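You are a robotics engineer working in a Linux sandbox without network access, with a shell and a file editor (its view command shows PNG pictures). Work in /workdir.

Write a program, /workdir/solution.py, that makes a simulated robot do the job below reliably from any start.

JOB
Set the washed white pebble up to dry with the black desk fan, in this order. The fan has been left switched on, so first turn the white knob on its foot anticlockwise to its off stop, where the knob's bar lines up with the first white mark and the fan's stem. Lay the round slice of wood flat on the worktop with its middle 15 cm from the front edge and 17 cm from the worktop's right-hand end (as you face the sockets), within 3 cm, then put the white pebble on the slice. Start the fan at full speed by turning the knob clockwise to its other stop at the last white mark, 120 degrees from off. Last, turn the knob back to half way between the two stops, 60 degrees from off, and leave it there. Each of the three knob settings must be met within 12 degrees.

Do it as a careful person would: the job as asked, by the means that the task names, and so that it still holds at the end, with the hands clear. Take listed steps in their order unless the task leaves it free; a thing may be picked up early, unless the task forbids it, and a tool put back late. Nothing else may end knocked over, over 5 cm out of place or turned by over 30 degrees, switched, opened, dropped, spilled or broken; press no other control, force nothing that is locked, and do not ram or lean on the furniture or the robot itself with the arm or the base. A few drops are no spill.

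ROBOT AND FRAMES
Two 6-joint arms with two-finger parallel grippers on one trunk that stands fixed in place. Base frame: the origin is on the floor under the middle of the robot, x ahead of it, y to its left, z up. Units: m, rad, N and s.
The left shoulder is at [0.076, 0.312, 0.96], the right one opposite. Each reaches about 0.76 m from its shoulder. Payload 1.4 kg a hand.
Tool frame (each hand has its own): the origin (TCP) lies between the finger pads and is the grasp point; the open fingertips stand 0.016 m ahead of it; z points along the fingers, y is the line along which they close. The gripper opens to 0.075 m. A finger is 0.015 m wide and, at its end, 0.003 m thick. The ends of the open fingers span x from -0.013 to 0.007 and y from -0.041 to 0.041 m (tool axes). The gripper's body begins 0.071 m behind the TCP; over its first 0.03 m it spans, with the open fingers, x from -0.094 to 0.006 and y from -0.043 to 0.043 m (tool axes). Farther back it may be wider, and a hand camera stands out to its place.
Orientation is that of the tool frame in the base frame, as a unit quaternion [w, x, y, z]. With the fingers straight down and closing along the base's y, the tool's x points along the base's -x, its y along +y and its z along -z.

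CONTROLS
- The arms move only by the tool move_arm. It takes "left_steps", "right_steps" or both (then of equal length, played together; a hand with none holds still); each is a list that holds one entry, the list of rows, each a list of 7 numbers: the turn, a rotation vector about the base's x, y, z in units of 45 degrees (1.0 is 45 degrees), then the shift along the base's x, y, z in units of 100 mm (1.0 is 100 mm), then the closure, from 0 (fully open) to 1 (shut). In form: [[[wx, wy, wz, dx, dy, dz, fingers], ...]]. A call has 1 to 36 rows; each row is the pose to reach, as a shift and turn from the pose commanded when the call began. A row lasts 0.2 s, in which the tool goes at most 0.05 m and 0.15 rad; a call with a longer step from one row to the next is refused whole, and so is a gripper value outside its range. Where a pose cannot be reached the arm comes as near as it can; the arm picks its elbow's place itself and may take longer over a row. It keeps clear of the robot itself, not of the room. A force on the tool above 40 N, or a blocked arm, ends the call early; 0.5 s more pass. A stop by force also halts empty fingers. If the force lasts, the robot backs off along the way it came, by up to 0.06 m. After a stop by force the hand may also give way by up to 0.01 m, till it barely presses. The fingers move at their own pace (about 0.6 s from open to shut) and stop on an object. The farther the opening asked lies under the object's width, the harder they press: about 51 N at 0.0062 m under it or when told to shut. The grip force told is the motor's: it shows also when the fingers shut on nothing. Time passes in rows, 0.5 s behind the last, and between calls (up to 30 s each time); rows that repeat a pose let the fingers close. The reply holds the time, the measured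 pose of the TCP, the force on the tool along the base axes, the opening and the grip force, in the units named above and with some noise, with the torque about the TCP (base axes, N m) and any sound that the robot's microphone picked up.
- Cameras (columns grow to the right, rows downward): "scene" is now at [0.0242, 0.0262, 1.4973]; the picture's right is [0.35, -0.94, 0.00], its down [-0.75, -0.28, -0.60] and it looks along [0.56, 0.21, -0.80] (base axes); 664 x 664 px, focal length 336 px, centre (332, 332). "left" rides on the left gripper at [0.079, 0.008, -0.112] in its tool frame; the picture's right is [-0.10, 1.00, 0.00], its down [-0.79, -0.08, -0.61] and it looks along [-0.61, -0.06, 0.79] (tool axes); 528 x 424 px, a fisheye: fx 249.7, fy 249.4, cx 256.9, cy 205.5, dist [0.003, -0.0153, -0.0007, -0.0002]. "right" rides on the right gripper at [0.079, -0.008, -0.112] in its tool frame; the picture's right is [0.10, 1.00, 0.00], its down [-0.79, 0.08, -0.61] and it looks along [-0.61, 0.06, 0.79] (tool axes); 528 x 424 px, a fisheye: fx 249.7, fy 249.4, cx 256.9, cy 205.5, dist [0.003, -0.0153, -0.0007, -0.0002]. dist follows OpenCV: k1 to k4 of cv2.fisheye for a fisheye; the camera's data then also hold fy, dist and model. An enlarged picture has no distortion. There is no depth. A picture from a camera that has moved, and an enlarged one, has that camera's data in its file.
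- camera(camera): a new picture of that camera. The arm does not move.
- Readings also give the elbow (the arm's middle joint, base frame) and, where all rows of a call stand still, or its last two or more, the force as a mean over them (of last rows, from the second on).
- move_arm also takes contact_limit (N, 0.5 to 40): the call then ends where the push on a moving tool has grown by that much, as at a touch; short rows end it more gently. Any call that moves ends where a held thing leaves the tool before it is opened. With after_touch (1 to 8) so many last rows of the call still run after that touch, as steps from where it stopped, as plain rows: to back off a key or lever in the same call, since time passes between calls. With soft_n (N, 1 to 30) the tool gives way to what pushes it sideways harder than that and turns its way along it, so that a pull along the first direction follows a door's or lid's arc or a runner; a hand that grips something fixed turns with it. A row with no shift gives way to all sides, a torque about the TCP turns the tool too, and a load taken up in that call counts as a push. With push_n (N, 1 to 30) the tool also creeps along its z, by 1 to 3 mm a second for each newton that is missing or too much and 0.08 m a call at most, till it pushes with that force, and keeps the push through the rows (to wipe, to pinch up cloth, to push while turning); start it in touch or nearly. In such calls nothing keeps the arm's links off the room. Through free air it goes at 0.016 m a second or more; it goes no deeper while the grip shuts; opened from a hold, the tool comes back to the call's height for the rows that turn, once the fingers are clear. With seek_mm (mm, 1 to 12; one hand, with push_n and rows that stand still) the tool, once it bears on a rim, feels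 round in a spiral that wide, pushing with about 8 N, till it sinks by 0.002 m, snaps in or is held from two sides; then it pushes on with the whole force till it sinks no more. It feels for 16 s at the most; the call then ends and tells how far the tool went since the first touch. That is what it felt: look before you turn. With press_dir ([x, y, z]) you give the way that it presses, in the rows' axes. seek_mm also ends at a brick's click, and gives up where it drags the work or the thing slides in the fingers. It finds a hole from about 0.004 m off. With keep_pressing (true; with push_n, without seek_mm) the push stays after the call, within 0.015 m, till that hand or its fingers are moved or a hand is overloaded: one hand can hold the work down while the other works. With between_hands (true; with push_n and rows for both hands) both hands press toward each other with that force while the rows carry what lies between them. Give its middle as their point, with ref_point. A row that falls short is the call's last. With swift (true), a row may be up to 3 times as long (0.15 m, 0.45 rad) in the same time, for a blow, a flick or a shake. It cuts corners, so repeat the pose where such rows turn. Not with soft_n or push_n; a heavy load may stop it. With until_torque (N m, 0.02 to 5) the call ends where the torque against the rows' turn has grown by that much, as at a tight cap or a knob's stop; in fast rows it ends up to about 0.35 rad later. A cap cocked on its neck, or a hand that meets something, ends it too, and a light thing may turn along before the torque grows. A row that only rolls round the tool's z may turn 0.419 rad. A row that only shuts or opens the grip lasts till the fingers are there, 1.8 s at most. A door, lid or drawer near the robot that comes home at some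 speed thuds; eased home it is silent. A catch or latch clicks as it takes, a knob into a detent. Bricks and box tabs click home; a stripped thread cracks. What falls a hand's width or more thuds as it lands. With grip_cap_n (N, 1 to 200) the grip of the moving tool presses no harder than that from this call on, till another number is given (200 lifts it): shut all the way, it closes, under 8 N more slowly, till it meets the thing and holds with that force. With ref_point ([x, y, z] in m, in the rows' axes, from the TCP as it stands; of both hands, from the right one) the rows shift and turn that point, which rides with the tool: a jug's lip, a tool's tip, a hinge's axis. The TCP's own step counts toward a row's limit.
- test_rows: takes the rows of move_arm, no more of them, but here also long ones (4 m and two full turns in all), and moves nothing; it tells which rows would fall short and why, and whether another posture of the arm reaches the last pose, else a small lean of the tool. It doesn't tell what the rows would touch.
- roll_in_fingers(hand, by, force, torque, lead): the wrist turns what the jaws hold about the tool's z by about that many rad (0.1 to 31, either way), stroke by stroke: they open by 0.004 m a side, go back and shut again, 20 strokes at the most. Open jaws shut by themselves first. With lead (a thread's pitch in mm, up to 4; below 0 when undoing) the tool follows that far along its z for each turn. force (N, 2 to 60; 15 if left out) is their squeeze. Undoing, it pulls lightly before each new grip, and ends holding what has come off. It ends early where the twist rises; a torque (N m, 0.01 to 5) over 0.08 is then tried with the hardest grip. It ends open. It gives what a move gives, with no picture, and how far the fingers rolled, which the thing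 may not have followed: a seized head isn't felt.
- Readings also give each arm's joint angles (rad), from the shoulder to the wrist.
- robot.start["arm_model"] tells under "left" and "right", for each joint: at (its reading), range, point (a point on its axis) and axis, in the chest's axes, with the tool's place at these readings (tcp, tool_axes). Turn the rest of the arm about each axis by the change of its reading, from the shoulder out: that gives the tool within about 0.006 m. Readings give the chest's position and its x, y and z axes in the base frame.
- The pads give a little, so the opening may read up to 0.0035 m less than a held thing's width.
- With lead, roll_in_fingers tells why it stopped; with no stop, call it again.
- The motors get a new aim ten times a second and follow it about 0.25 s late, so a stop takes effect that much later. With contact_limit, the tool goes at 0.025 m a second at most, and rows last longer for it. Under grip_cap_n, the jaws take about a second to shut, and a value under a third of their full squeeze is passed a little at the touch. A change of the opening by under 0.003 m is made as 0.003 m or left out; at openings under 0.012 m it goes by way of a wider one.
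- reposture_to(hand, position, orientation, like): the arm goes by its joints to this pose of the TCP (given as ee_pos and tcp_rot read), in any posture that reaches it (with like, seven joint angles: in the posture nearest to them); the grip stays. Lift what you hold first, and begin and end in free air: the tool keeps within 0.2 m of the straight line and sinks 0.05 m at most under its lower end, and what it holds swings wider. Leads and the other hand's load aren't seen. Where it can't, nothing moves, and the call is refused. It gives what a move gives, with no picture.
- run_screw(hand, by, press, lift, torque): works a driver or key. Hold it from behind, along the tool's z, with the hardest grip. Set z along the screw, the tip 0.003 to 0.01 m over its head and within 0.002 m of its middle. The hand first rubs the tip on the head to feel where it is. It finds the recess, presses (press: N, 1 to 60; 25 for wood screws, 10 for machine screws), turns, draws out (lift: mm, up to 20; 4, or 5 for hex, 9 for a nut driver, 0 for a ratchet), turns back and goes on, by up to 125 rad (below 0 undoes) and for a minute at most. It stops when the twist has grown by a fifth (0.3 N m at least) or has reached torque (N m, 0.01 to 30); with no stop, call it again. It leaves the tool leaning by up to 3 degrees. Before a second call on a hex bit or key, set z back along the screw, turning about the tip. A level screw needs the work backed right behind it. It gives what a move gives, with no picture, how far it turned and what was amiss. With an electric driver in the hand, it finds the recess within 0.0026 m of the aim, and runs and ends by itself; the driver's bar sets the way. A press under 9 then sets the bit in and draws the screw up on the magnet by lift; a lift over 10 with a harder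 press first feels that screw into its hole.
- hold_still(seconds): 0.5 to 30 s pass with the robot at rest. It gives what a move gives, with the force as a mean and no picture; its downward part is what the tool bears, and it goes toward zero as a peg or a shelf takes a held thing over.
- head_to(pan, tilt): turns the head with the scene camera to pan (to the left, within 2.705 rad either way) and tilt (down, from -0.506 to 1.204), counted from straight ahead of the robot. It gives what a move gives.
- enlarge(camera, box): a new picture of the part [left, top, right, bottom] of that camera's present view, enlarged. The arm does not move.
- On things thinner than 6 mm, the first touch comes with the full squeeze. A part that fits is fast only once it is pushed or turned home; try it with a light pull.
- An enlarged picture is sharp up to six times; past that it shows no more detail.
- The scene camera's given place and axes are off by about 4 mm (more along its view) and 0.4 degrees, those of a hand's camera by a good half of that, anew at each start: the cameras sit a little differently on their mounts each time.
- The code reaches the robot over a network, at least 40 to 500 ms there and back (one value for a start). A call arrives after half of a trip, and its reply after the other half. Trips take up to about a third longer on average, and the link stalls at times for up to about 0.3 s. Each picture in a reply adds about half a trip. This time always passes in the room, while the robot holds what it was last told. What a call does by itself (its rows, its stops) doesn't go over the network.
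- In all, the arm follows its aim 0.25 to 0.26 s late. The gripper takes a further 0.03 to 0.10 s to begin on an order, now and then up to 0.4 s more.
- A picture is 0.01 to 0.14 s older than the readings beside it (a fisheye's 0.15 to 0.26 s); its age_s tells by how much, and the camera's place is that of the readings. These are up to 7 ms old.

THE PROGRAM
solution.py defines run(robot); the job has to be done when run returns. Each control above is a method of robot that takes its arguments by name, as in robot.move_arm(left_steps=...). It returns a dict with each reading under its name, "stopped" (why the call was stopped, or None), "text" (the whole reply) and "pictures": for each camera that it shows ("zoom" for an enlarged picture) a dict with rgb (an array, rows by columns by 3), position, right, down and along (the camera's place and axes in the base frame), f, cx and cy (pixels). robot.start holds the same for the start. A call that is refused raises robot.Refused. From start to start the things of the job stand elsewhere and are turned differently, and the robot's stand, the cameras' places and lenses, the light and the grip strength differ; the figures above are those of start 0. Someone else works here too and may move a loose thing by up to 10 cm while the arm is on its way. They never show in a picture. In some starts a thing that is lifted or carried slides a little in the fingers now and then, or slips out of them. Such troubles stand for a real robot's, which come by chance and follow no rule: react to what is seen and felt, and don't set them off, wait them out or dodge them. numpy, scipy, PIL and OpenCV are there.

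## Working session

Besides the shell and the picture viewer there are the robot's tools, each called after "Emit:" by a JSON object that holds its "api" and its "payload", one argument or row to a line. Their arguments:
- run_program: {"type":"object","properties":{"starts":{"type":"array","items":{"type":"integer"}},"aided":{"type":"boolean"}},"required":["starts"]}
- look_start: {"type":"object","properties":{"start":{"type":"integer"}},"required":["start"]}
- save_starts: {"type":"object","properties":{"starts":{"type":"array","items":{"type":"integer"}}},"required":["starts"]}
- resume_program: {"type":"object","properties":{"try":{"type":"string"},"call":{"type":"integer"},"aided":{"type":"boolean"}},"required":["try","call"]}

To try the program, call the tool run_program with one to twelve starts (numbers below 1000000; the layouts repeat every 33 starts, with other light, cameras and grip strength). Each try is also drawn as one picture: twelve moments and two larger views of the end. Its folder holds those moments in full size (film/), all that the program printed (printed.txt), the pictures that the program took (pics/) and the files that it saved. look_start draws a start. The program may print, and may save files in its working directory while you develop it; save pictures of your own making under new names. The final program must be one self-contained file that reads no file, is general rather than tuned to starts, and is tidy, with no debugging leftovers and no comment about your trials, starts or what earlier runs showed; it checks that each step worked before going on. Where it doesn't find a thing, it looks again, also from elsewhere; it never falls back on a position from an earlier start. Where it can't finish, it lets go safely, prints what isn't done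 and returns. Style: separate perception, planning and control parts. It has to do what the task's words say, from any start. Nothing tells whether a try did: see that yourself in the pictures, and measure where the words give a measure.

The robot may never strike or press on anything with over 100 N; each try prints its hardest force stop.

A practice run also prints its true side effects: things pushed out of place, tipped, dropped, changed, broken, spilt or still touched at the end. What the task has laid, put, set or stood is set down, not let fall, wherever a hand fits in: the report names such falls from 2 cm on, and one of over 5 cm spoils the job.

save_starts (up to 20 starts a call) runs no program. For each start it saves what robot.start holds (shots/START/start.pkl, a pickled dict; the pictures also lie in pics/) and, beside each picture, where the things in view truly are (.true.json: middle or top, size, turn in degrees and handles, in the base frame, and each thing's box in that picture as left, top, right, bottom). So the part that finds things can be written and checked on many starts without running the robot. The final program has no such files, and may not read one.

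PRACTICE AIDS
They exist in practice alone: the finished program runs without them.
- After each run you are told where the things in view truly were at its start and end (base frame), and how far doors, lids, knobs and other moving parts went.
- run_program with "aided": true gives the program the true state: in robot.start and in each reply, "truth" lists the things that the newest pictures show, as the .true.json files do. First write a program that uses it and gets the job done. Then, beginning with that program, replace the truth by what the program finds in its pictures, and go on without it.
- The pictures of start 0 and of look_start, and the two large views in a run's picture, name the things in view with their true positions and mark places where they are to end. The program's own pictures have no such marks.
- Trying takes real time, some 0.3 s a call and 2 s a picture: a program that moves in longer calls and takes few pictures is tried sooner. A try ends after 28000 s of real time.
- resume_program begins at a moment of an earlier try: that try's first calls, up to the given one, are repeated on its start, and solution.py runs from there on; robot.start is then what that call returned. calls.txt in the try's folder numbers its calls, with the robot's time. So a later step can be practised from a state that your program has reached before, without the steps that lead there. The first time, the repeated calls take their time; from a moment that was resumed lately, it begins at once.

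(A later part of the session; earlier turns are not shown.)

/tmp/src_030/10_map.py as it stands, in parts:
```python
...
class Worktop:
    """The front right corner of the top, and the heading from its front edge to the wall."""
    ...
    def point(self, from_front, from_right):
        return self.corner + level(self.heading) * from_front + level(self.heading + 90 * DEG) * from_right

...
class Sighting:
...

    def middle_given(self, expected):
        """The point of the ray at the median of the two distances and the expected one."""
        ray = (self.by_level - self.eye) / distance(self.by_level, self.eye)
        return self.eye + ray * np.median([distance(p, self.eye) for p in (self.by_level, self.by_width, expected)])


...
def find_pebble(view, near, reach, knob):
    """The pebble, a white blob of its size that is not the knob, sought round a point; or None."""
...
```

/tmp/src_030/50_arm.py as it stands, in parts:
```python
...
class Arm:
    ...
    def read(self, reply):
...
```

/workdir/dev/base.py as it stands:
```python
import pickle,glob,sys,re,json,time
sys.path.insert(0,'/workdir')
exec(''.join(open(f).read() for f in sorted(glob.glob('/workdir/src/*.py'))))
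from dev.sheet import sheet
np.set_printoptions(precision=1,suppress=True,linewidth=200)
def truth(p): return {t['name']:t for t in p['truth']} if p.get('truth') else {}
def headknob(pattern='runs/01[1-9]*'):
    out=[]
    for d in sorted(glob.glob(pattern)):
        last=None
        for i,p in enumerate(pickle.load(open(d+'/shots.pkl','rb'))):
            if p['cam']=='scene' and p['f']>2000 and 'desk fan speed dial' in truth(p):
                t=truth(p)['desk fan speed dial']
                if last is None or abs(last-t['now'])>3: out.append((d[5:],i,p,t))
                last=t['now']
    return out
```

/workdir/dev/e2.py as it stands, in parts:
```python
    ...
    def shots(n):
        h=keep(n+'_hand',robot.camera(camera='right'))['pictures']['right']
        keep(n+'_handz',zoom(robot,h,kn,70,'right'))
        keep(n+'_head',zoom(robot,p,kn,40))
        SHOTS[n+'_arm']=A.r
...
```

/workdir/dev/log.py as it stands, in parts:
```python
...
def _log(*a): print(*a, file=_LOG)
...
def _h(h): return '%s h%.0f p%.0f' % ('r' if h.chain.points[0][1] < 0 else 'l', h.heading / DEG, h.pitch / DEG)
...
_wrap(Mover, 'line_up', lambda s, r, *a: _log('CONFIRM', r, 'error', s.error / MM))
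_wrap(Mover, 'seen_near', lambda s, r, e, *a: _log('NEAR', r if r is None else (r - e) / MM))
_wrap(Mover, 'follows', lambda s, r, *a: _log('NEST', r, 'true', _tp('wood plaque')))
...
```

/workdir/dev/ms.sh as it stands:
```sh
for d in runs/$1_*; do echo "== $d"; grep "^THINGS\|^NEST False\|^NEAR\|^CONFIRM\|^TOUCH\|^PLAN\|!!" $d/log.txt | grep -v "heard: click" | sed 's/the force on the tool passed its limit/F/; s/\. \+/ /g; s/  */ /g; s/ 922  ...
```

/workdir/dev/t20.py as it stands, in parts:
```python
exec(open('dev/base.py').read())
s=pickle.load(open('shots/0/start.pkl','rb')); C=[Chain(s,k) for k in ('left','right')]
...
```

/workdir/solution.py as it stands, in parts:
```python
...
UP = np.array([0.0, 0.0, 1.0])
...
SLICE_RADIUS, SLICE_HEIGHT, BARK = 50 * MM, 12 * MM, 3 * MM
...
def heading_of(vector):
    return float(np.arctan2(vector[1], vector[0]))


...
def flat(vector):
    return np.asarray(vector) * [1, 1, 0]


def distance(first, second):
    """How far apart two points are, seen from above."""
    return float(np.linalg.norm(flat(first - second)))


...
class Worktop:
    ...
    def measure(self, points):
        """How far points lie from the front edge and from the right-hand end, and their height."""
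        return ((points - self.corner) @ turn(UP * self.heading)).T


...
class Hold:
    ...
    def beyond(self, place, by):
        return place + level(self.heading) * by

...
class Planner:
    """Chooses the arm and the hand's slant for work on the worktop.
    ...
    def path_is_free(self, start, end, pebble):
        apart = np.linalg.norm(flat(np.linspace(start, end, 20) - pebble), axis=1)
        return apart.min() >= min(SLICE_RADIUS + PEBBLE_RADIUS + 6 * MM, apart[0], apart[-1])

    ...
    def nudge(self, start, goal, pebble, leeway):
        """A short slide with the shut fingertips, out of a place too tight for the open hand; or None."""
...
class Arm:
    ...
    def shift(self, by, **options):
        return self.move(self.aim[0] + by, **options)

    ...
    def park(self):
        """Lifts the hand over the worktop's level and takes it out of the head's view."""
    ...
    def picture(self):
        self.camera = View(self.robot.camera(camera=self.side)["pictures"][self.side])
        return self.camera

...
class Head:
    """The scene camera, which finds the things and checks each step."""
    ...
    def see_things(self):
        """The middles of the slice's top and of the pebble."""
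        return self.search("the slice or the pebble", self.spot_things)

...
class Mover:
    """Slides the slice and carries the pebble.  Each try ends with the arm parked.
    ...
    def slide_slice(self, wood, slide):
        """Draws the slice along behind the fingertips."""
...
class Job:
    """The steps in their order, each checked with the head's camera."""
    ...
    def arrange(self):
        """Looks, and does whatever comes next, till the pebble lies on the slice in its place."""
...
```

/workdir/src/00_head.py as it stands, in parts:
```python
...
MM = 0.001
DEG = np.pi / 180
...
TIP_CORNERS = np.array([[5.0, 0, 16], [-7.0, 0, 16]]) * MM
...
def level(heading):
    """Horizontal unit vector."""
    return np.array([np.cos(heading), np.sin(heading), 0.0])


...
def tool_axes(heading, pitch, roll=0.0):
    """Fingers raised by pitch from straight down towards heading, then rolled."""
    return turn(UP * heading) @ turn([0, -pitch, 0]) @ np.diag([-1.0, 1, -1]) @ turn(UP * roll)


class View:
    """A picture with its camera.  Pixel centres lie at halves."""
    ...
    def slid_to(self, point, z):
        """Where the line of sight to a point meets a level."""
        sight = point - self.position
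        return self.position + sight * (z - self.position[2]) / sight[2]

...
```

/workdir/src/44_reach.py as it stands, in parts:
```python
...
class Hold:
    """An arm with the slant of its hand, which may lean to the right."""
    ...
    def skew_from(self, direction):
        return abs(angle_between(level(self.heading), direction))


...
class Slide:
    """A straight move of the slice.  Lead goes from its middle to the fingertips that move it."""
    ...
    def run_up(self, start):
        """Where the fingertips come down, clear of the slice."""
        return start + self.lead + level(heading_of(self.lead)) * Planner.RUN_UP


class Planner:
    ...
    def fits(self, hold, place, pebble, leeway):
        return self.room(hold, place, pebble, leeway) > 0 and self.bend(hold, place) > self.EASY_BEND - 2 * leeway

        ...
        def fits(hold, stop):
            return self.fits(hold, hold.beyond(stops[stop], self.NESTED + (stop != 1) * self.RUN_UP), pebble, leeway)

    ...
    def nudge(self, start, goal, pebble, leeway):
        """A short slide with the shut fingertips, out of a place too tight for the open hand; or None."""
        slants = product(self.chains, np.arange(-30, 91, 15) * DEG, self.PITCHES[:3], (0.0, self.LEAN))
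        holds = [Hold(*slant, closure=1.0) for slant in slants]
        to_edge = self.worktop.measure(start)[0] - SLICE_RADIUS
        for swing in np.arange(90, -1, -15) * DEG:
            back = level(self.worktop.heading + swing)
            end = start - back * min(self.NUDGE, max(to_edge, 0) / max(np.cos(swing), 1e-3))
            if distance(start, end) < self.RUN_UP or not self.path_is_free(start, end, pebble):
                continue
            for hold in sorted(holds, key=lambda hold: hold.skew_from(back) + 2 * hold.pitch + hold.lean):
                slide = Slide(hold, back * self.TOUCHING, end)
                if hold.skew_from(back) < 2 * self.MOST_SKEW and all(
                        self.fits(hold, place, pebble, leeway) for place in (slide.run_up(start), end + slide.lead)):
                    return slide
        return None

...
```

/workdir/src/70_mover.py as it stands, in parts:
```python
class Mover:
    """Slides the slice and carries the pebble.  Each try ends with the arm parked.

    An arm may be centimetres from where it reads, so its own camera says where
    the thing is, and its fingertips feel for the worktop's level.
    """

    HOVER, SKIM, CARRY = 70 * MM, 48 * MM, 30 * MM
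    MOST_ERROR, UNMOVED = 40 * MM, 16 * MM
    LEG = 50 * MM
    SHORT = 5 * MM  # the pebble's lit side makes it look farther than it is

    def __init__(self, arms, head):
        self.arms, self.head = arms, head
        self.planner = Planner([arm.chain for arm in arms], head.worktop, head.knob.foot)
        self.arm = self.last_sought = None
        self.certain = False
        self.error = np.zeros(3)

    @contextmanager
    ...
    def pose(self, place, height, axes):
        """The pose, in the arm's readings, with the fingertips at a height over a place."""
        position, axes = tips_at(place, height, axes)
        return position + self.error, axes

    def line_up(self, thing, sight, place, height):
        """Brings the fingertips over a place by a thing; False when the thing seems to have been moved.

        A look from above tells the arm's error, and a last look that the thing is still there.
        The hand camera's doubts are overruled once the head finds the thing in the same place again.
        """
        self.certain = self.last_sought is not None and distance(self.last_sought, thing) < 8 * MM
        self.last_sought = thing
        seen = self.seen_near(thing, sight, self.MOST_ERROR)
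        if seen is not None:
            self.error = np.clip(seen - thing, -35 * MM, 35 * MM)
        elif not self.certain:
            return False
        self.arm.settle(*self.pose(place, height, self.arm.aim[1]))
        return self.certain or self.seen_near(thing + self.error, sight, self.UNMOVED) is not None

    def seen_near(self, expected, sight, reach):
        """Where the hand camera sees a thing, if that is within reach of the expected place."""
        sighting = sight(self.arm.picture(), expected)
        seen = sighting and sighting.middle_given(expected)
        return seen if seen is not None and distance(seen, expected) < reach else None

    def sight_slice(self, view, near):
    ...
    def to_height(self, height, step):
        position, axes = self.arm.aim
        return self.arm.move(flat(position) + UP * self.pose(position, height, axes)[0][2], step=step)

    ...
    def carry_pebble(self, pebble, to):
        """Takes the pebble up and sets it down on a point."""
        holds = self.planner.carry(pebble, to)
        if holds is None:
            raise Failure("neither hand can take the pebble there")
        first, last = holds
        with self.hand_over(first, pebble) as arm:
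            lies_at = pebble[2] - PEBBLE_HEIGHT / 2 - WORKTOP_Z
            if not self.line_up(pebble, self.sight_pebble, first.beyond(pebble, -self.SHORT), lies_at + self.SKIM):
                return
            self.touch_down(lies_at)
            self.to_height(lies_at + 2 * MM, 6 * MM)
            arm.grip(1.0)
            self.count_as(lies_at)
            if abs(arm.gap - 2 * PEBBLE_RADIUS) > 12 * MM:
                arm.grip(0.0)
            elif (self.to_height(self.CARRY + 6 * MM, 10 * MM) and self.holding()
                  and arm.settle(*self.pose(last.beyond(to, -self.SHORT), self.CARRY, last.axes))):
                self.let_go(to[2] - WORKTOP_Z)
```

```bash
cd /workdir && cat /tmp/a.txt /tmp/b.txt; sh dev/ms.sh 032
```

```text
[663. -30. 946.]
 0.27        L30L30L30L30X/5       L15L15L15L15X/24               LLLLX/42              LPl15r/34
 0.22           L30L30L30X/5          L15L15L15X/24                LLLX/42              Ll15lr/16
 0.17                      .             L15L15X/24                 LLX/44              Ll15lr/19
 0.12          L30L15l15lr/5            L15L15lr/24              LL15lr/44                 Llr/38
 0.07              L15llr/28               L15lr/32               l15lr/21                 llr/34
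[ 713. -130.  946.]
 0.27                 X/1000                 X/1000              L30LLLX/0          L15Ll15lrr/16
 0.22           L30L30L30X/2          L15L15L15X/22                LLLX/40             Ll15lrr/16
 0.17                      .             L15L15X/24                 LLX/44             Ll15lrr/16
 0.12          L30L15l15rr/5            L15L15rr/24               LL15r/44                 Lrr/46
 0.07              L15lrr/28               L15rr/34               l15rr/21                 lrr/40
== runs/032_start34
THINGS [483.9 114.4] [597 89.5 926.5] goal [ 489.5 -126.8] true [493 114] [606 86 926.]
PLAN draw l h0 p37 lean 0 to [458.6 98 ] leeway 0.0
NEAR [2 7.6 0 ]
NEAR [2 0.5 0 ]
CONFIRM True error [2 7.6 0 ]
TOUCH error [ 2 7.6 -1.8]
THINGS [441.7 108] [596.9 89.5 926.5] goal [ 489.5 -126.8] true [451 108] [606 86 926.]
PLAN draw r h84 p46 lean 0 to [ 489.5 -126.8] leeway 0.0
NEAR [12.3 1.9 0.6]
NEAR [-0.4 0 3.9]
CONFIRM True error [12.3 1.9 0.6]
TOUCH error [12.3 1.9 3 ]
THINGS [ 490.9 -130.1] [597 89.5 926.5] goal [ 489.5 -126.8] true [ 498 -132] [606 86 926.]
PLAN carry l h-21 p46 -> l h-45 p46 [ 490.9 -130.1]
NEAR [3.2 6.4 0 ]
NEAR [-0.2 -0.4 -0.6]
CONFIRM True error [3.2 6.4 0 ]
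TOUCH error [ 3.2 6.4 -2.8]
THINGS [ 490.8 -130] [617 85.2 926.5] goal [ 489.5 -126.8] true [ 498 -132] [625 81 926.]
PLAN carry l h-21 p46 -> l h-45 p46 [ 490.8 -130 ]
NEAR [ 2.4 5.6 -0.2]
NEAR [ 0.3 0.7 -0.2]
CONFIRM True error [ 2.4 5.6 -0.2]
TOUCH error [ 2.4 5.6 -2.6]
 !! ['stopped in row 10 (left hand): the held thing left the tool; the commanded pose is now the measured one']
TOUCH error [2.4 5.6 0.1]
THINGS [ 495.9 -129.8] [ 511.1 -146.3 938.5] goal [ 489.5 -126.8] true [ 500 -130] [ 518 -151 938.]
PLAN carry r h19 p37 -> r h21 p37 [ 495.9 -129.8]
NEAR [ 4.7 -1.7 0 ]
NEAR None
CONFIRM False error [ 4.7 -1.7 0 ]
THINGS [ 495.9 -129.7] [ 511.1 -146.3 938.5] goal [ 489.5 -126.8] true [ 500 -130] [ 518 -151 938.]
PLAN carry r h19 p37 -> r h21 p37 [ 495.9 -129.7]
NEAR [ 4 -2.4 0 ]
CONFIRM True error [ 4 -2.4 0 ]
TOUCH error [ 4 -2.4 -2.9]
TOUCH error [ 4 -2.4 -2.8]
THINGS [ 493.9 -126.4] [ 502.7 -119.7 938.5] goal [ 489.5 -126.8] true [ 500 -128] [ 510 -124 938.]
THINGS [ 493.8 -126.3] [ 502.6 -119.6 938.5] goal [ 489.5 -126.8] true [ 500 -128] [ 510 -124 938.]
```

```bash
cd /workdir && awk '/PLAN carry/{f=1} f' runs/032_start34/log.txt | cut -c1-170 | sed 's/  */ /g' | head -75; python -c "
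import json
print([t for t in json.load(open('shots/1/pics/000_scene.true.json'))['things'] if 'pebble' in t['name']])"
```

```text
PLAN carry l h-21 p46 -> l h-45 p46 [ 490.9 -130.1]
 mv l [ 335.1 -39.1 1024.9] lag [ 0.6 -6.5 0.9] dq [ 9 17 -22 0 0 -3] F [-1.9 4.2 -3. ] gap 0.0751 dial -0.0
 mv l [588.6 90.4 997. ] lag [1.4 2.4 0.7] dq [-5 -2 2 -5 -1 0] F [-6. 2.4 -4.8] gap 0.0751 dial -0.0
 mv l [590.3 94.1 993.4] lag [ 0.2 -0.3 3.2] dq [ 1 -8 6 -8 4 1] F [-0.4 0.2 -1.6] gap 0.0751 dial -0.0
 pic 39 camera left
SEE find_pebble (array([600.2, 95.9, 926.5]), array([613.4, 90.3, 917.6])) true [ 498. -132. 916.] [606. 86. 926.]
NEAR [3.2 6.4 0. ]
 mv l [587.6 100.8 971. ] lag [1. 0.5 4.2] dq [-1 -7 0 -5 -1 -2] F [-5.9 1.8 -2.1] gap 0.0751 dial -0.0
 pic 40 camera left
SEE find_pebble (array([598.7, 96.1, 926.5]), array([616.4, 87.8, 917.7])) true [ 498. -132. 916.] [606. 86. 926.]
NEAR [-0.2 -0.4 -0.6]
CONFIRM True error [3.2 6.4 0. ]
 mv l [589.1 100.2 928.3] lag [-0.5 1.1 -9.6] dq [ -2 12 13 -15 -2 0] F [0.4 0.7 2.5] gap 0.0751 dial -0.0
 mv l [590.4 99.8 921.8] lag [ -1.8 1.5 -13.1] dq [ -2 17 15 -12 -1 0] F [ 0.6 -0.9 3.5] gap 0.0751 dial -0.0
TOUCH error [ 3.2 6.4 -2.8]
 mv l [587.7 101.1 922.9] lag [0.9 0.2 1.1] dq [-1 2 -7 5 -2 -1] F [-4.2 1.7 -1.3] gap 0.0751 dial -0.0
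 mv l [587.4 101.2 922.9] lag [1.2 0.1 1.1] dq [-1 2 -6 2 -2 -1] F [-2.8 0.6 -1.1] gap 0.0 dial -0.0
 mv l [587.6 101.1 923.5] lag [1. 0.2 0.5] dq [-1 2 -3 -1 -2 -1] F [-3.2 1.1 -0.2] gap 0.0745 dial -0.0
 mv l [589. 100.1 982.2] lag [-0.4 1.2 10.7] dq [ -3 -21 3 -1 -3 0] F [-0.6 0.1 -1.4] gap 0.0745 dial -0.0
 mv l [ 334.3 -46.4 1018.8] lag [1.4 0.8 7. ] dq [ -4 -11 -7 2 -3 -2] F [-0.4 1.1 -3. ] gap 0.0745 dial -0.0
 mv l [ 257.5 468.3 1047.5] lag [2.5 1.7 2.5] dq [ 4 9 -16 2 4 1] F [-1.8 -2.6 -3.2] gap 0.0745 dial -0.0
 pic 41 enlarge scene
SEE find_slice (array([ 490.8, -130. , 922. ]), array([ 489.9, -129.7, 923.2])) true [ 498. -132. 916.] [625. 81. 926.]
SEE find_pebble (array([617. , 85.2, 926.5]), array([647.1, 89.6, 896.4])) true [ 498. -132. 916.] [625. 81. 926.]
THINGS [ 490.8 -130. 922. ] [617. 85.2 926.5] goal [ 489.5 -126.8 910. ] true [ 498. -132. 916.] [625. 81. 926.]
PLAN carry l h-21 p46 -> l h-45 p46 [ 490.8 -130. ]
 mv l [ 336.6 -42. 1024.5] lag [-0.9 -3.6 1.3] dq [ 5 6 -12 2 -7 -4] F [-1.1 3. -1.3] gap 0.0745 dial -0.0
 mv l [609.3 88.2 995.3] lag [1. 0.4 2.8] dq [-1 1 -9 4 -1 0] F [-8.6 2.1 -4.2] gap 0.0745 dial -0.0
 pic 42 camera left
SEE find_pebble (array([619.1, 90.9, 926.5]), array([627.8, 87.4, 920.5])) true [ 498. -132. 916.] [625. 81. 926.]
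NEAR [ 2.4 5.6 -0.2]
 mv l [606.8 95.6 974. ] lag [1.3 0.4 1.6] dq [-2 1 -5 -1 -1 0] F [-4.4 0.8 -1.3] gap 0.0745 dial -0.0
 pic 43 camera left
SEE find_pebble (array([619.2, 91.8, 926.3]), array([627.7, 87.9, 922. ])) true [ 498. -132. 916.] [625. 81. 926.]
NEAR [ 0.3 0.7 -0.2]
CONFIRM True error [ 2.4 5.6 -0.2]
 mv l [608.9 94.9 928.1] lag [-0.8 1.1 -9.6] dq [ -1 10 14 -13 1 1] F [-0.1 -1.1 1.1] gap 0.0745 dial -0.0
 mv l [610.5 94. 921.9] lag [ -2.4 2. -13.4] dq [ -2 14 18 -10 -2 -1] F [ 0.9 -0.9 3.4] gap 0.0745 dial -0.0
TOUCH error [ 2.4 5.6 -2.6]
 mv l [608. 95.3 922.6] lag [0.1 0.7 1.5] dq [ -2 3 -14 17 -3 1] F [-3.8 0.7 -1.6] gap 0.0745 dial -0.0
 mv l [607.4 95.5 924.3] lag [ 0.7 0.5 -0.2] dq [-1 2 -3 0 1 0] F [-1.1 -0.4 0.2] gap 0.0448 dial -0.0
 mv l [601. 97.9 942.9] lag [ 7.1 -1.9 17.4] dq [ -1 -12 -24 -11 0 1] F [-2.8 0.8 -3.1] gap 0.0448 dial -0.0
 mv l [ 482.3 -109.8 945.8] lag [ 2.8 -5. 10.8] dq [ 2 -11 -2 -24 -1 -1] F [-3.8 2.2 -1.5] gap 0.0448 dial -0.0
 mv l [ 482.4 -112.9 949.9] lag [ 3.6 -4.6 11. ] dq [ 0 -13 1 -30 -4 -2] F [-1.8 3.5 -2.5] gap 0.0448 dial -0.0
 mv l [ 483.7 -114.7 952.8] lag [ 3.1 -4. 10.3] dq [ 2 -10 -5 -20 2 0] F [ 4.8 -4.4 0.7] gap 0.0448 dial -0.0
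 !! ['stopped in row 10 (left hand): the held thing left the tool; the commanded pose is now the measured one']
 mv l [ 490.6 -122. 936.6] lag [0. 0. 0.] dq [0 0 0 0 0 0] F [-0.4 0.5 -0.1] gap 0.0 dial -0.0
TOUCH error [2.4 5.6 0.1]
 mv l [ 490.6 -122. 936.5] lag [0. 0. 0.1] dq [0 0 0 0 0 0] F [-0.3 0.4 -0.5] gap 0.0 dial -0.0
 mv l [ 489.9 -123.5 936.9] lag [ 0.7 1.5 -0.3] dq [-2 -2 3 -1 1 0] F [ 1. -2.1 0.3] gap 0.0751 dial -0.0
 mv l [ 489.2 -121.2 993.3] lag [ 1.4 -0.8 1.3] dq [ 0 8 -18 8 1 1] F [-9.3 8.5 -4.6] gap 0.0751 dial -0.0
 mv l [ 338.4 -50.9 1023.5] lag [-2.7 5.3 2.3] dq [ -2 -21 17 6 1 -1] F [ 2.7 -2.5 1. ] gap 0.0751 dial -0.0
 mv l [ 259.2 467.8 1048.8] lag [0.8 2.2 1.2] dq [-6 4 -7 -2 -4 -5] F [-1.6 -1.9 -2.3] gap 0.0751 dial -0.0
 pic 44 enlarge scene
SEE find_slice (array([ 495.9, -129.8, 922. ]), array([ 499. , -130.7, 918.1])) true [ 500. -130. 916.] [ 518. -151. 938.]
SEE find_pebble (array([ 521.1, -149.4, 926.5]), array([ 565.2, -162.9, 873.8])) true [ 500. -130. 916.] [ 518. -151. 938.]
THINGS [ 495.9 -129.8 922. ] [ 511.1 -146.3 938.5] goal [ 489.5 -126.8 910. ] true [ 500. -130. 916.] [ 518. -151. 938.]
PLAN carry r h19 p37 -> r h21 p37 [ 495.9 -129.8]
 mv r [ 332.9 -54.2 1024.4] lag [2.1 0.5 1.4] dq [-4 1 -3 -5 -2 -3] F [ 0. -0.6 -0.9] gap 0.0751 dial -0.0
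 mv r [ 503.6 -145.4 986.8] lag [ 1.4 -2.4 1.3] dq [-5 -5 5 -8 3 4] F [2.9 1.7 0.4] gap 0.0751 dial -0.0
 mv r [ 505.6 -146.1 989.5] lag [ 0.4 -3. 3.1] dq [ -6 -11 7 -6 3 3] F [1.7 1.2 1.1] gap 0.0751 dial -0.0
 mv r [ 505.1 -147. 992.8] lag [ 1. -3.1 3. ] dq [ -4 -10 7 -8 8 3] F [-0.9 0.1 -0.6] gap 0.0751 dial -0.0
 pic 45 camera right
SEE find_pebble (array([ 515.7, -148. , 938.5]), array([ 542.7, -137.8, 918.7])) true [ 500. -130. 916.] [ 518. -151. 938.]
NEAR [ 4.7 -1.7 0. ]
 mv r [ 505.9 -151.4 983.7] lag [ 0.5 -2.6 3.6] dq [ -5 -15 12 -12 3 7] F [-0.6 0.9 -1.2] gap 0.0751 dial -0.0
 pic 46 camera right
SEE find_pebble None true [ 500. -130. 916.] [ 518. -151. 938.]
NEAR None
CONFIRM False error [ 4.7 -1.7 0. ]
 mv r [ 505.6 -151.4 991.2] lag [ 0.8 -2.6 4.6] dq [ -5 -15 9 -11 3 7] F [-4.3 -1.2 -3.4] gap 0.0751 dial -0.0
 mv r [ 335.1 -49.5 1023.6] lag [-0.1 -4.2 2.2] dq [ -4 -14 6 3 11 7] F [2.4 2.3 1.1] gap 0.0751 dial -0.0
 mv r [ 446.4 -356.8 1114.4] lag [ 3.6 -3.2 5.6] dq [ -4 5 -8 -19 13 13] F [-3.4 0.3 -2.8] gap 0.0751 dial -0.0
 pic 47 enlarge scene
SEE find_slice (array([ 495.9, -129.7, 922. ]), array([ 499.3, -130.7, 917.6])) true [ 500. -130. 916.] [ 518. -151. 938.]
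[{'name': 'white quartz pebble', 'centre': [0.606, 0.086, 0.926], 'size': [0.053, 0.051, 0.033], 'yaw': -21.0, 'tilt': 0, 'foot_top_z': [0.91, 0.943], 'box': [259, 345, 281, 364]}]
```

```bash
cd /workdir && cat dev/peb.py; for n in 022 023 025 028 030 032; do python dev/peb.py $n; done 2>&1 | cut -c1-200
```

```text
import re,glob,sys,numpy as np
np.set_printoptions(precision=0,suppress=True)
num=lambda s:np.array([float(x) for x in re.findall(r'-?\d+\.?\d*',s)])
for d in sorted(sum((glob.glob('runs/%s_*'%a) for a in sys.argv[1:]),[])):
    L=open(d+'/log.txt').read()
    for m in re.finditer(r'THINGS (.*)\nPLAN carry (\w) h(-?\d+) p(\d+).*\n((?:(?!THINGS).*\n)*?)THINGS (.*)\n',L):
        t=num(m[1]); head,true=t[3:6],t[-3:]; h=np.radians(int(m[3])); R=np.array([[np.cos(h),np.sin(h)],[-np.sin(h),np.cos(h)]]); b=m[5]
        see=re.search(r'SEE find_pebble (.*) true',b); s=num(see[1]); c=re.search(r'CONFIRM (\w+) error (.*)',b)
        gaps=[float(g) for g in re.findall(r'gap (\S+)',b) if 0.005<float(g)<0.07]
        print(d[5:].ljust(14),m[2],m[4],'head',R@(head-true)[:2],'lev/wid',len(s) and np.array([(R@(s[k:k+2]-true[:2]))[0] for k in (0,3)]),'used',R@((head+num(c[2]))-true)[:2],'z',[round(num(z)[2]) for z in re.findall(r'TOUCH error (.*)',b)],'gap',gaps[:1],gaps[-1:],'LOST'*('left the tool' in b),'F'*('passed its' in b),'end',R@(num(m[6])[-3:]-num(m[6])[-6:-3])[:2])
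022_start11    l 46 head [-6.  2.] lev/wid [2. 3.] used [2. 2.] z [1, 9] gap [0.0512] [0.0512]   end [ 1. -3.]
022_start13    l 37 head [-1.  3.] lev/wid [ 4. 15.] used [4. 7.] z [-1, 7] gap [0.0509] [0.0509]   end [-1.  6.]
022_start19    l 37 head [3. 1.] lev/wid [10.  4.] used [ 4. -2.] z [4, 10] gap [0.0513] [0.0513]   end [-0.  1.]
022_start7     l 49 head [ 1. -3.] lev/wid [19. 17.] used [17. -2.] z [7, 16] gap [0.0453] [0.045]   end [1. 1.]
022_start8     l 46 head [5. 0.] lev/wid [7. 6.] used [ 6. -2.] z [0, 6] gap [0.0497] [0.0496]   end [ 6. -0.]
022_start9     l 42 head [-10.  -1.] lev/wid [22. 16.] used [16. -1.] z [8] gap [0.0426] [0.0426] LOST F end [ 29. 213.]
023_start14    l 37 head [-7. -3.] lev/wid [8. 4.] used [4. 1.] z [3, 8] gap [0.0505] [0.0505]   end [6. 2.]
023_start15    l 37 head [-1.  3.] lev/wid [6. 6.] used [ 6. -1.] z [4, 11] gap [0.0491] [0.0489]   end [1. 3.]
023_start16    l 37 head [-6. -1.] lev/wid [34. 18.] used [18. -8.] z [13, 24] gap [0.051] [0.051]   end [1. 8.]
023_start17    l 37 head [2. 5.] lev/wid [14. 14.] used [14. -5.] z [3, 10] gap [0.0478] [0.0478]   end [ 3. -2.]
023_start18    l 37 head [ 8. -7.] lev/wid [14. 12.] used [12.  2.] z [8, 14] gap [0.0496] [0.0496]   end [-2. 13.]
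023_start20    l 46 head [ 4. -5.] lev/wid [11. 19.] used [11.  1.] z [0, 3] gap [0.0508] [0.0508]   end [ 2. -2.]
023_start21    l 46 head [2. 7.] lev/wid [25. 11.] used [11. -6.] z [9, 16] gap [0.0509] [0.0502]   end [ 3. -1.]
023_start22    l 49 head [2. 5.] lev/wid [43. 17.] used [18. -5.] z [13, 23] gap [0.0493] [0.0493]   end [3. 5.]
025_start26    l 46 head [-4. -1.] lev/wid [5. 2.] used [2. 2.] z [3, 7] gap [0.0514] [0.051]   end [7. 4.]
025_start27    l 37 head [-5. -7.] lev/wid [ 2. 13.] used [2. 2.] z [0, 4] gap [0.0502] [0.0502]   end [11. -4.]
025_start28    l 37 head [-0. -4.] lev/wid [12. 21.] used [12.  1.] z [7, 16] gap [0.0481] [0.0481]   end [ 1. 12.]
025_start29    r 42 head [2. 4.] lev/wid [ 6. 30.] used [6. 6.] z [1, 5] gap [0.0497] [0.0497]   end [3. 6.]
025_start30    l 37 head [-6. -3.] lev/wid [ 8. 11.] used [ 8. -6.] z [8, 11] gap [0.049] [0.049]   end [7. 7.]
025_start31    l 37 head [ 4. 10.] lev/wid [1. 5.] used [4. 1.] z [-2, 3] gap [0.0515] [0.0513]   end [ 4. -7.]
025_start32    l 42 head [-0.  5.] lev/wid [6. 4.] used [4. 7.] z [5, 14] gap [0.0499] [0.0499]   end [4. 6.]
028_start19    l 37 head [2. 0.] lev/wid [6. 3.] used [ 3. -3.] z [4, 11] gap [0.0513] [0.0513]   end [ 3. -1.]
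028_start24    l 37 head [-3.  3.] lev/wid [21. 10.] used [10. -5.] z [11, 16] gap [0.0506] [0.0502]   end [ 1. 11.]
028_start30    l 37 head [-6. -4.] lev/wid [ 9. 10.] used [ 9. -5.] z [8, 10] gap [0.049] [0.049]   end [6. 9.]
028_start31    l 37 head [ 5. 10.] lev/wid [1. 5.] used [4. 1.] z [-2, 4] gap [0.0513] [0.0513]   end [ 2. -7.]
028_start6     l 46 head [4. 4.] lev/wid [6. 6.] used [ 6. -4.] z [6, 13] gap [0.0508] [0.0508]   end [ 0. -4.]
030_start34    l 46 head [-10.   0.] lev/wid [-9.  5.] used [-9.  7.] z [-3, -1] gap [0.0446] [0.0446]   end [ 34. -66.]
030_start35    l 42 head [-4.  9.] lev/wid [-12.   0.] used [-4. 12.] z [-7, -5] gap [0.0446] [0.0446]   end [ 3. -9.]
030_start36    r 42 head [1. 8.] lev/wid [ 4. 41.] used [4. 3.] z [2, 7] gap [0.0479] [0.0479]   end [4. 3.]
030_start37    l 46 head [-6. -2.] lev/wid [2. 4.] used [2. 4.] z [0, 4] gap [0.0515] [0.0515]   end [4. 1.]
030_start38    l 37 head [-3.  3.] lev/wid [7. 4.] used [4. 3.] z [5, 12] gap [0.0521] [0.0521]   end [4. 7.]
030_start39    l 46 head [ 0. 10.] lev/wid [14.  6.] used [ 6. -4.] z [6, 12] gap [0.0511] [0.0511]   end [3. 0.]
030_start40    l 46 head [-2. -6.] lev/wid [3. 3.] used [ 3. -2.] z [7, 12] gap [0.0502] [0.0499]   end [ 4. -4.]
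030_start41    l 42 head [-4.  2.] lev/wid [3. 6.] used [3. 1.] z [0, 8] gap [0.0493] [0.0493]   end [3. 1.]
030_start42    l 46 head [-0.  8.] lev/wid [15. 13.] used [13.  2.] z [7, 15] gap [0.0484] [0.0484]   end [3. 5.]
030_start43    l 37 head [-2. -2.] lev/wid [36. 17.] used [17. -2.] z [13, 18] gap [0.0486] [0.0486]   end [ 5. 18.]
030_start44    l 42 head [-5.  1.] lev/wid [11. 12.] used [10.  5.] z [1, 9] gap [0.0512] [0.0512]   end [3. 3.]
030_start45    l 46 head [0. 2.] lev/wid [15.  1.] used [1. 1.] z [7, 16] gap [0.0493] [0.0491]   end [3. 3.]
032_start34    l 46 head [-10.   0.] lev/wid [-9.  5.] used [-9.  7.] z [-3] gap [] []   end [ 42. 244.]
032_start34    r 37 head [-5.  7.] lev/wid [-1. 28.] used [-1.  4.] z [] gap [] []   end [ 10. -26.]
```

```bash
cd /workdir && cat > dev/t21.py <<'E'
exec(open('dev/base.py').read())
num=lambda s:np.array([float(x) for x in re.findall(r'-?\d+\.?\d*',s)])
rows=[]
for d in sorted(sum((glob.glob('runs/%s_*'%a) for a in sys.argv[1:]),[])):
    L=open(d+'/log.txt').read(); S=pickle.load(open(d+'/shots.pkl','rb'))
    for m in re.finditer(r'THINGS (.*)\nPLAN carry (\w) h(-?\d+) p(\d+).*\n((?:(?!THINGS).*\n)*?)(?=THINGS)',L):
        t=num(m[1]); head=t[3:6]*MM; h=np.radians(int(m[3])); e=level(h); b=m[5]
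        z=re.findall(r'TOUCH error (.*)',b)
        if not z: continue
        z=num(z[0])[2]*MM
        pics=[int(i) for i in re.findall(r'pic (\d+) camera',b)]
        after=b[b.index('TOUCH'):]; mv=re.findall(r'mv \w (\[.*?\]).* gap (\S+)',after); pos=num(mv[0][0])*MM; gap=float(mv[1][1])
        tips=pos+tool_axes(h,int(m[4])*DEG)@TIP_CORNERS[0]
        knob=np.array(truth(S[pics[0]]).get('desk fan speed dial',{'pivot':[0,0,0]})['pivot'])
        o=[]
        for i in pics[:2]:
            v=View(S[i]); s=find_pebble(v,head,0.13,knob)
            if s is None: o+=[np.nan]*3; continue
            o+=[(s.by_level-tips)@e/MM,(v.slid_to(s.by_level,head[2]+z)-tips)@e/MM,(s.by_width-tips)@e/MM]
        o+=[np.nan]*(6-len(o))
        rows.append((d[5:],m[2],m[4],z/MM,(head-tips)@e/MM,*o,gap))
rows.sort(key=lambda r:r[6])
for r in rows: print('%-12s %s %s z%4.0f head%4.0f | lev%4.0f cor%4.0f wid%4.0f | lev%4.0f cor%4.0f wid%4.0f | gap %.4f'%r)
E
python dev/t21.py 022 023 025 028 030 032
```

```text
022_start7   l 49 z   7 head -16 | lev  -6 cor -20 wid  -3 | lev nan cor nan wid nan | gap 0.0453
022_start9   l 42 z   8 head -30 | lev  -5 cor -18 wid  -8 | lev nan cor nan wid nan | gap 0.0426
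022_start9   l 42 z   6 head -24 | lev  -2 cor -12 wid  -4 | lev nan cor nan wid nan | gap 0.0452
030_start40  l 46 z   7 head   1 | lev   5 cor  -7 wid   6 | lev  10 cor  -7 wid   7 | gap 0.0502
023_start18  l 37 z   8 head   2 | lev   3 cor  -7 wid   3 | lev nan cor nan wid nan | gap 0.0496
022_start11  l 46 z   1 head  -8 | lev  -6 cor  -7 wid  -0 | lev nan cor nan wid nan | gap 0.0512
030_start42  l 46 z   7 head  -9 | lev   6 cor  -7 wid   5 | lev   7 cor  -9 wid   2 | gap 0.0484
030_start34  r 37 z   8 head  -2 | lev   5 cor  -6 wid  32 | lev   3 cor -11 wid  39 | gap 0.0491
028_start6   l 46 z   6 head   3 | lev   5 cor  -5 wid   5 | lev   6 cor  -8 wid   6 | gap 0.0508
025_start30  l 37 z   8 head  -9 | lev   5 cor  -5 wid   8 | lev nan cor nan wid nan | gap 0.0490
023_start22  l 49 z  13 head  -8 | lev  23 cor  -5 wid   4 | lev nan cor nan wid nan | gap 0.0493
025_start28  l 37 z   7 head  -7 | lev   5 cor  -4 wid  15 | lev nan cor nan wid nan | gap 0.0481
028_start30  l 37 z   8 head  -8 | lev   6 cor  -4 wid   7 | lev   6 cor  -5 wid   6 | gap 0.0490
022_start8   l 46 z   0 head  -0 | lev  -3 cor  -3 wid  -1 | lev nan cor nan wid nan | gap 0.0497
022_start19  l 37 z   4 head  -2 | lev   2 cor  -3 wid  -1 | lev nan cor nan wid nan | gap 0.0513
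023_start15  l 37 z   4 head  -1 | lev   2 cor  -3 wid   5 | lev nan cor nan wid nan | gap 0.0491
023_start21  l 46 z   9 head  -2 | lev  12 cor  -3 wid   4 | lev nan cor nan wid nan | gap 0.0509
023_start16  l 37 z  13 head -17 | lev  17 cor  -3 wid   5 | lev nan cor nan wid nan | gap 0.0510
023_start17  l 37 z   3 head  -6 | lev   1 cor  -2 wid   4 | lev nan cor nan wid nan | gap 0.0478
022_start13  l 37 z  -1 head  -3 | lev  -3 cor  -1 wid   9 | lev nan cor nan wid nan | gap 0.0509
028_start24  l 37 z  11 head  -9 | lev  16 cor  -0 wid   4 | lev  15 cor  -2 wid   4 | gap 0.0506
023_start20  l 46 z  -0 head  -1 | lev   0 cor   1 wid  12 | lev nan cor nan wid nan | gap 0.0508
030_start38  l 37 z   5 head  -2 | lev   8 cor   1 wid   5 | lev   8 cor   0 wid   5 | gap 0.0521
030_start36  r 42 z   2 head   2 | lev   5 cor   1 wid  42 | lev   0 cor  -4 wid  50 | gap 0.0479
025_start32  l 42 z   5 head   2 | lev   8 cor   1 wid   6 | lev nan cor nan wid nan | gap 0.0499
023_start14  l 37 z   3 head  -5 | lev   5 cor   2 wid   6 | lev nan cor nan wid nan | gap 0.0505
030_start43  l 37 z  13 head -14 | lev  24 cor   2 wid   5 | lev  19 cor  -1 wid   5 | gap 0.0486
030_start39  l 46 z   6 head  -1 | lev  12 cor   2 wid   5 | lev  16 cor   3 wid   4 | gap 0.0511
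025_start29  r 42 z   1 head  -0 | lev   4 cor   3 wid  28 | lev nan cor nan wid nan | gap 0.0497
030_start44  l 42 z   1 head -11 | lev   5 cor   4 wid   7 | lev   7 cor   6 wid   9 | gap 0.0512
028_start19  l 37 z   4 head   5 | lev   9 cor   4 wid   6 | lev  11 cor   5 wid   6 | gap 0.0513
025_start26  l 46 z   3 head   0 | lev   9 cor   4 wid   6 | lev nan cor nan wid nan | gap 0.0514
028_start31  l 37 z  -2 head   6 | lev   2 cor   4 wid   6 | lev   3 cor   6 wid   8 | gap 0.0513
030_start37  l 46 z   0 head  -2 | lev   5 cor   5 wid   7 | lev   5 cor   5 wid   5 | gap 0.0515
030_start41  l 42 z   0 head  -1 | lev   5 cor   5 wid   9 | lev   7 cor   6 wid   8 | gap 0.0493
030_start45  l 46 z   7 head   4 | lev  19 cor   6 wid   6 | lev  24 cor   7 wid   5 | gap 0.0493
025_start31  l 37 z  -2 head   6 | lev   3 cor   6 wid   7 | lev nan cor nan wid nan | gap 0.0515
030_start35  l 42 z  -7 head   5 | lev  -3 cor   7 wid   9 | lev  -8 cor   5 wid  10 | gap 0.0446
025_start27  l 37 z  -0 head  -0 | lev   7 cor   8 wid  18 | lev nan cor nan wid nan | gap 0.0502
032_start34  l 46 z  -3 head   4 | lev   4 cor   8 wid  13 | lev   4 cor   9 wid  14 | gap 0.0448
030_start34  l 46 z  -3 head   4 | lev   4 cor   8 wid  18 | lev   3 cor   9 wid  21 | gap 0.0446
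032_start34  r 37 z  -3 head   2 | lev   5 cor   9 wid  35 | lev nan cor nan wid nan | gap 0.0483
032_start34  l 46 z  -3 head   5 | lev   5 cor  10 wid  20 | lev   4 cor  10 wid  23 | gap 0.0000
```

```bash
cd /workdir && python - <<'E'
from dev.sub import sub
f='src/70_mover.py'
sub(f,'''    LEG = 50 * MM
    SHORT = 5 * MM  # the pebble's lit side makes it look farther than it is
''','''    LEG = 50 * MM
''')
sub(f,"self.arm = self.last_sought = None","self.arm = self.last_sought = self.sighting = None")
sub(f,'''        seen = self.seen_near(thing, sight, self.MOST_ERROR)
        if seen is not None:
            self.error = np.clip(seen - thing, -35 * MM, 35 * MM)
''','''        self.sighting = self.seen_near(thing, sight, self.MOST_ERROR)
        if self.sighting:
            self.error = np.clip(self.sighting.middle_given(thing) - thing, -35 * MM, 35 * MM)
''')
sub(f,'''        """Where the hand camera sees a thing, if that is within reach of the expected place."""
        sighting = sight(self.arm.picture(), expected)
        seen = sighting and sighting.middle_given(expected)
        return seen if seen is not None and distance(seen, expected) < reach else None
''','''        """The hand camera's sighting of a thing, if that is within reach of the expected place."""
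        sighting = sight(self.arm.picture(), expected)
        return sighting if sighting and distance(sighting.middle_given(expected), expected) < reach else None

    def centre_on(self, thing):
        """Judges the distance of a thing anew, by the level that the fingertips have felt, and goes there."""
        if self.sighting:
            seen = self.sighting.on_level(thing[2] + self.error[2])
            correction = np.clip(flat(seen - thing - self.error), -15 * MM, 15 * MM)
            self.error += correction
            self.arm.shift(correction, step=5 * MM)
''')
sub(f,"first.beyond(pebble, -self.SHORT), lies_at","pebble, lies_at")
sub(f,'''            self.to_height(lies_at + 2 * MM, 6 * MM)
''','''            self.to_height(lies_at + 2 * MM, 6 * MM)
            self.centre_on(pebble)
''')
sub(f,"self.pose(last.beyond(to, -self.SHORT), self.CARRY","self.pose(to, self.CARRY")
f='src/10_map.py'
sub(f,'''    def middle_given(self, expected):''','''    def on_level(self, z):
        return self.eye + (self.by_level - self.eye) * (z - self.eye[2]) / (self.by_level[2] - self.eye[2])

    def middle_given(self, expected):''')
s=open('dev/log.py').read()
s=s.replace("_log('NEAR', r if r is None else (r - e) / MM))","_log('NEAR', r if r is None else (r.middle_given(e) - e) / MM))\n_wrap(Mover, 'centre_on', lambda s, r, *a: _log('NEAR centred', s.error / MM))")
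open('dev/log.py','w').write(s)
E
cat > dev/e13.py <<'E'

# practice: arrange only; first push the slice to a tight place by the jug
def _do(self):
    self.left.park(); self.right.park(); self.head = Head(self.robot); self.arrange()
Job.do = _do
E
cat src/*.py dev/e11.py dev/log.py > solution.py; cat > dev/t22.py <<'E'
exec(open('dev/t18.py').read().split("if sys.argv[1]=='starts'")[0])
K=np.array([0.713,-0.13,.946]); W=Worktop(K+(-0.365,-0.17,-0.036),0.); P=Planner(C,W,K); G=W.point(.15,.17); p=K+(-.105,.2,-.02)
for f in (0.05,0.0501,0.055,0.06,0.065):
    w=W.point(f,.48); print(f,[bool(P.nudge(w,G,p,l)) for l in (0,.015)], P.path_is_free(w,w+(0,-.06,0),p))
E
python dev/t22.py
```

```text
0.05 [False, False] True
0.0501 [True, True] True
0.055 [True, True] True
0.06 [False, True] True
0.065 [True, True] True
```

```bash
cd /workdir && python - <<'E'
from dev.sub import sub
f='src/44_reach.py'
sub(f,'''        to_edge = self.worktop.measure(start)[0] - SLICE_RADIUS
''','''        to_edge = max(self.worktop.measure(start)[0] - SLICE_RADIUS, MM)
''')
sub(f,"min(self.NUDGE, max(to_edge, 0) / max(np.cos(swing), 1e-3))","min(self.NUDGE, to_edge / abs(np.cos(swing)))")
E
cat > dev/e13.py <<'E'

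# practice: arrange only; the slice is first pushed to a tight place by the jug
def _do(self):
    self.left.park(); self.right.park(); self.head = Head(self.robot)
    m = Mover([self.left, self.right], self.head); W = self.head.worktop
    for _ in range(5):
        w, p = self.head.see_things(); f, r, _z = W.measure(w)
        if r > 0.478: break
        to = W.point(0.17, 0.492) + UP * SLICE_HEIGHT; back = level(heading_of(w - to)); end = w - back * min(0.05, distance(w, to))
        hs = [Hold(c, h * DEG, pt, l * DEG, 1.0) for c in m.planner.chains for h in range(-90, 91, 15) for pt in Planner.PITCHES[:3] for l in (0, 35)]
        hs.sort(key=lambda h: abs(h.skew_from(back) - 80 * DEG) + h.pitch)
        for h in hs:
            s = Slide(h, back * 0.058, end)
            if all(m.planner.fits(h, q, p, 0.0) for q in (s.run_up(w), end + s.lead)): break
        _log('PLAN inject', _h(h), h.lean, end / MM); m.slide_slice(w, s)
    self.arrange()
Job.do = _do
E
cat src/*.py dev/e13.py dev/log.py > solution.py
(python dev/t18.py "[(0.663,-0.03)]" > /tmp/a.txt 2>&1 &) ;(python dev/t18.py "[(0.713,-0.13)]" > /tmp/b.txt 2>&1 &) 
```

```text
(no output)
```

Emit:
{"api": "run_program", "payload": {
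  "starts": [34,28,3],
  "aided": true
}}

```text
start 34: the program ran to its end; ended at 312 s after 174 calls; force stops 0; side effects: none; picture: runs/033_start34/film.png
truly, at the start (base frame, m): desk fan speed dial middle [0.713, -0.13, 0.957], turned to 85.0 degrees (shut 0.0, open 120.0); wood plaque middle [0.493, 0.114, 0.916], turned -169.0 degrees; spot before the fan top [0.498, -0.13, 0.91], turned 0.0 degrees; white quartz pebble middle [0.606, 0.086, 0.926], turned -21.0 degrees; measuring jug middle [0.528, 0.31, 0.982], turned -90.0 degrees; kettle switch middle [0.671, 0.273, 0.948], turned to 0.0 degrees (shut 0.0, open 14.0); left cupboard door middle [0.397, 0.311, 0.51], turned to 0.0 degrees (shut 0.0, open 94.0); right cupboard door middle [0.397, -0.082, 0.51], turned to 0.0 degrees (shut 0.0, open 94.0)
truly, at the end (base frame, m): desk fan speed dial middle [0.713, -0.13, 0.957], turned to 85.0 degrees (shut 0.0, open 120.0); wood plaque middle [0.49, -0.139, 0.916], turned -177.0 degrees; spot before the fan top [0.498, -0.13, 0.91], turned 0.0 degrees; white quartz pebble middle [0.495, -0.141, 0.938], turned -45.0 degrees; measuring jug middle [0.528, 0.31, 0.982], turned -90.0 degrees; desk fan vanes middle [0.741, -0.13, 1.175], turned to 55.8 degrees (shut 0.0, open 180.0); desk fan middle [0.783, -0.13, 1.109], turned -90.0 degrees
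truly, parts that move: desk fan speed dial turns from 0 (shut) to 120 (open) degrees: 85 at the start, 85 to 85 on the way, 85 at the end; kettle switch turns from 0 (shut) to 14 (open) degrees: 0 at the start, 0 to 0 on the way, 0 at the end; left cupboard door turns from 0 (shut) to 94 (open) degrees: 0 at the start, 0 to 0 on the way, 0 at the end; right cupboard door turns from 0 (shut) to 94 (open) degrees: 0 at the start, 0 to 0 on the way, 0 at the end; desk fan vanes turns from 0 (shut) to 180 (open) degrees: 55.8 at the start, 55.8 to 55.8 on the way, 55.8 at the end; kettle lid turns from 0 (shut) to 82 (open) degrees: -0 at the start, -0 to -0 on the way, -0 at the end; kettle socket switch turns from -7 (shut) to 7 (open) degrees: 7 at the start, 7 to 7 on the way, 7 at the end; fan socket switch turns from -7 (shut) to 7 (open) degrees: 7 at the start, 7 to 7 on the way, 7 at the end
Done: the pebble lies on the slice before the fan, which runs at half speed.

start 28: the program ran to its end; ended at 420 s after 217 calls; force stops 0; side effects: none; picture: runs/033_start28/film.png
truly, at the start (base frame, m): desk fan speed dial middle [0.663, -0.08, 0.957], turned to 85.0 degrees (shut 0.0, open 120.0); wood plaque middle [0.43, 0.177, 0.916], turned 99.0 degrees; spot before the fan top [0.448, -0.08, 0.91], turned 0.0 degrees; white quartz pebble middle [0.561, 0.116, 0.926], turned 177.0 degrees; measuring jug middle [0.478, 0.36, 0.982], turned -90.0 degrees; kettle switch middle [0.621, 0.323, 0.948], turned to 0.0 degrees (shut 0.0, open 14.0)
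truly, at the end (base frame, m): desk fan speed dial middle [0.663, -0.08, 0.957], turned to 85.0 degrees (shut 0.0, open 120.0); wood plaque middle [0.447, -0.08, 0.916], turned 85.0 degrees; spot before the fan top [0.448, -0.08, 0.91], turned 0.0 degrees; white quartz pebble middle [0.448, -0.07, 0.938], turned 154.0 degrees; measuring jug middle [0.478, 0.36, 0.982], turned -90.0 degrees; desk fan vanes middle [0.691, -0.08, 1.175], turned to 55.8 degrees (shut 0.0, open 180.0); kettle switch middle [0.621, 0.323, 0.948], turned to 0.0 degrees (shut 0.0, open 14.0); desk fan middle [0.733, -0.08, 1.109], turned -90.0 degrees
truly, parts that move: desk fan speed dial turns from 0 (shut) to 120 (open) degrees: 85 at the start, 85 to 85 on the way, 85 at the end; kettle switch turns from 0 (shut) to 14 (open) degrees: 0 at the start, 0 to 0 on the way, 0 at the end; desk fan vanes turns from 0 (shut) to 180 (open) degrees: 55.8 at the start, 55.8 to 55.8 on the way, 55.8 at the end; kettle lid turns from 0 (shut) to 82 (open) degrees: -0 at the start, -0 to -0 on the way, -0 at the end; right cupboard door turns from 0 (shut) to 94 (open) degrees: 0 at the start, 0 to 0 on the way, 0 at the end; kettle socket switch turns from -7 (shut) to 7 (open) degrees: 7 at the start, 7 to 7 on the way, 7 at the end; left cupboard door turns from 0 (shut) to 94 (open) degrees: 0 at the start, 0 to 0 on the way, 0 at the end; fan socket switch turns from -7 (shut) to 7 (open) degrees: 7 at the start, 7 to 7 on the way, 7 at the end
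Done: the pebble lies on the slice before the fan, which runs at half speed.

start 3: the program ran to its end; ended at 390 s after 186 calls; force stops 1, the hardest at 40 N; side effects: none; picture: runs/033_start3/film.png
truly, at the start (base frame, m): desk fan speed dial middle [0.663, -0.18, 0.957], turned to 85.0 degrees (shut 0.0, open 120.0); wood plaque middle [0.401, 0.078, 0.916], turned 48.0 degrees; spot before the fan top [0.448, -0.18, 0.91], turned 0.0 degrees; white quartz pebble middle [0.553, 0.017, 0.926], turned -123.0 degrees; measuring jug middle [0.478, 0.26, 0.982], turned -90.0 degrees; desk fan middle [0.733, -0.18, 1.109], turned -90.0 degrees
truly, at the end (base frame, m): desk fan speed dial middle [0.663, -0.18, 0.957], turned to 85.0 degrees (shut 0.0, open 120.0); wood plaque middle [0.449, -0.192, 0.916], turned 22.0 degrees; spot before the fan top [0.448, -0.18, 0.91], turned 0.0 degrees; white quartz pebble middle [0.45, -0.192, 0.938], turned -140.0 degrees; measuring jug middle [0.478, 0.26, 0.982], turned -90.0 degrees; desk fan vanes middle [0.691, -0.18, 1.175], turned to 55.8 degrees (shut 0.0, open 180.0); desk fan middle [0.733, -0.18, 1.109], turned -90.0 degrees; kettle switch middle [0.621, 0.223, 0.948], turned to 0.0 degrees (shut 0.0, open 14.0)
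truly, parts that move: desk fan speed dial turns from 0 (shut) to 120 (open) degrees: 85 at the start, 85 to 85 on the way, 85 at the end; kettle switch turns from 0 (shut) to 14 (open) degrees: 0 at the start, 0 to 0 on the way, 0 at the end; desk fan vanes turns from 0 (shut) to 180 (open) degrees: 55.8 at the start, 55.8 to 55.8 on the way, 55.8 at the end; kettle lid turns from 0 (shut) to 82 (open) degrees: -0 at the start, -0 to -0 on the way, -0 at the end; right cupboard door turns from 0 (shut) to 94 (open) degrees: 0 at the start, 0 to 0 on the way, 0 at the end; kettle socket switch turns from -7 (shut) to 7 (open) degrees: 7 at the start, 7 to 7 on the way, 7 at the end; left cupboard door turns from 0 (shut) to 94 (open) degrees: 0 at the start, 0 to 0 on the way, 0 at the end; fan socket switch turns from -7 (shut) to 7 (open) degrees: 7 at the start, 7 to 7 on the way, 7 at the end
Done: the pebble lies on the slice before the fan, which runs at half speed.
```

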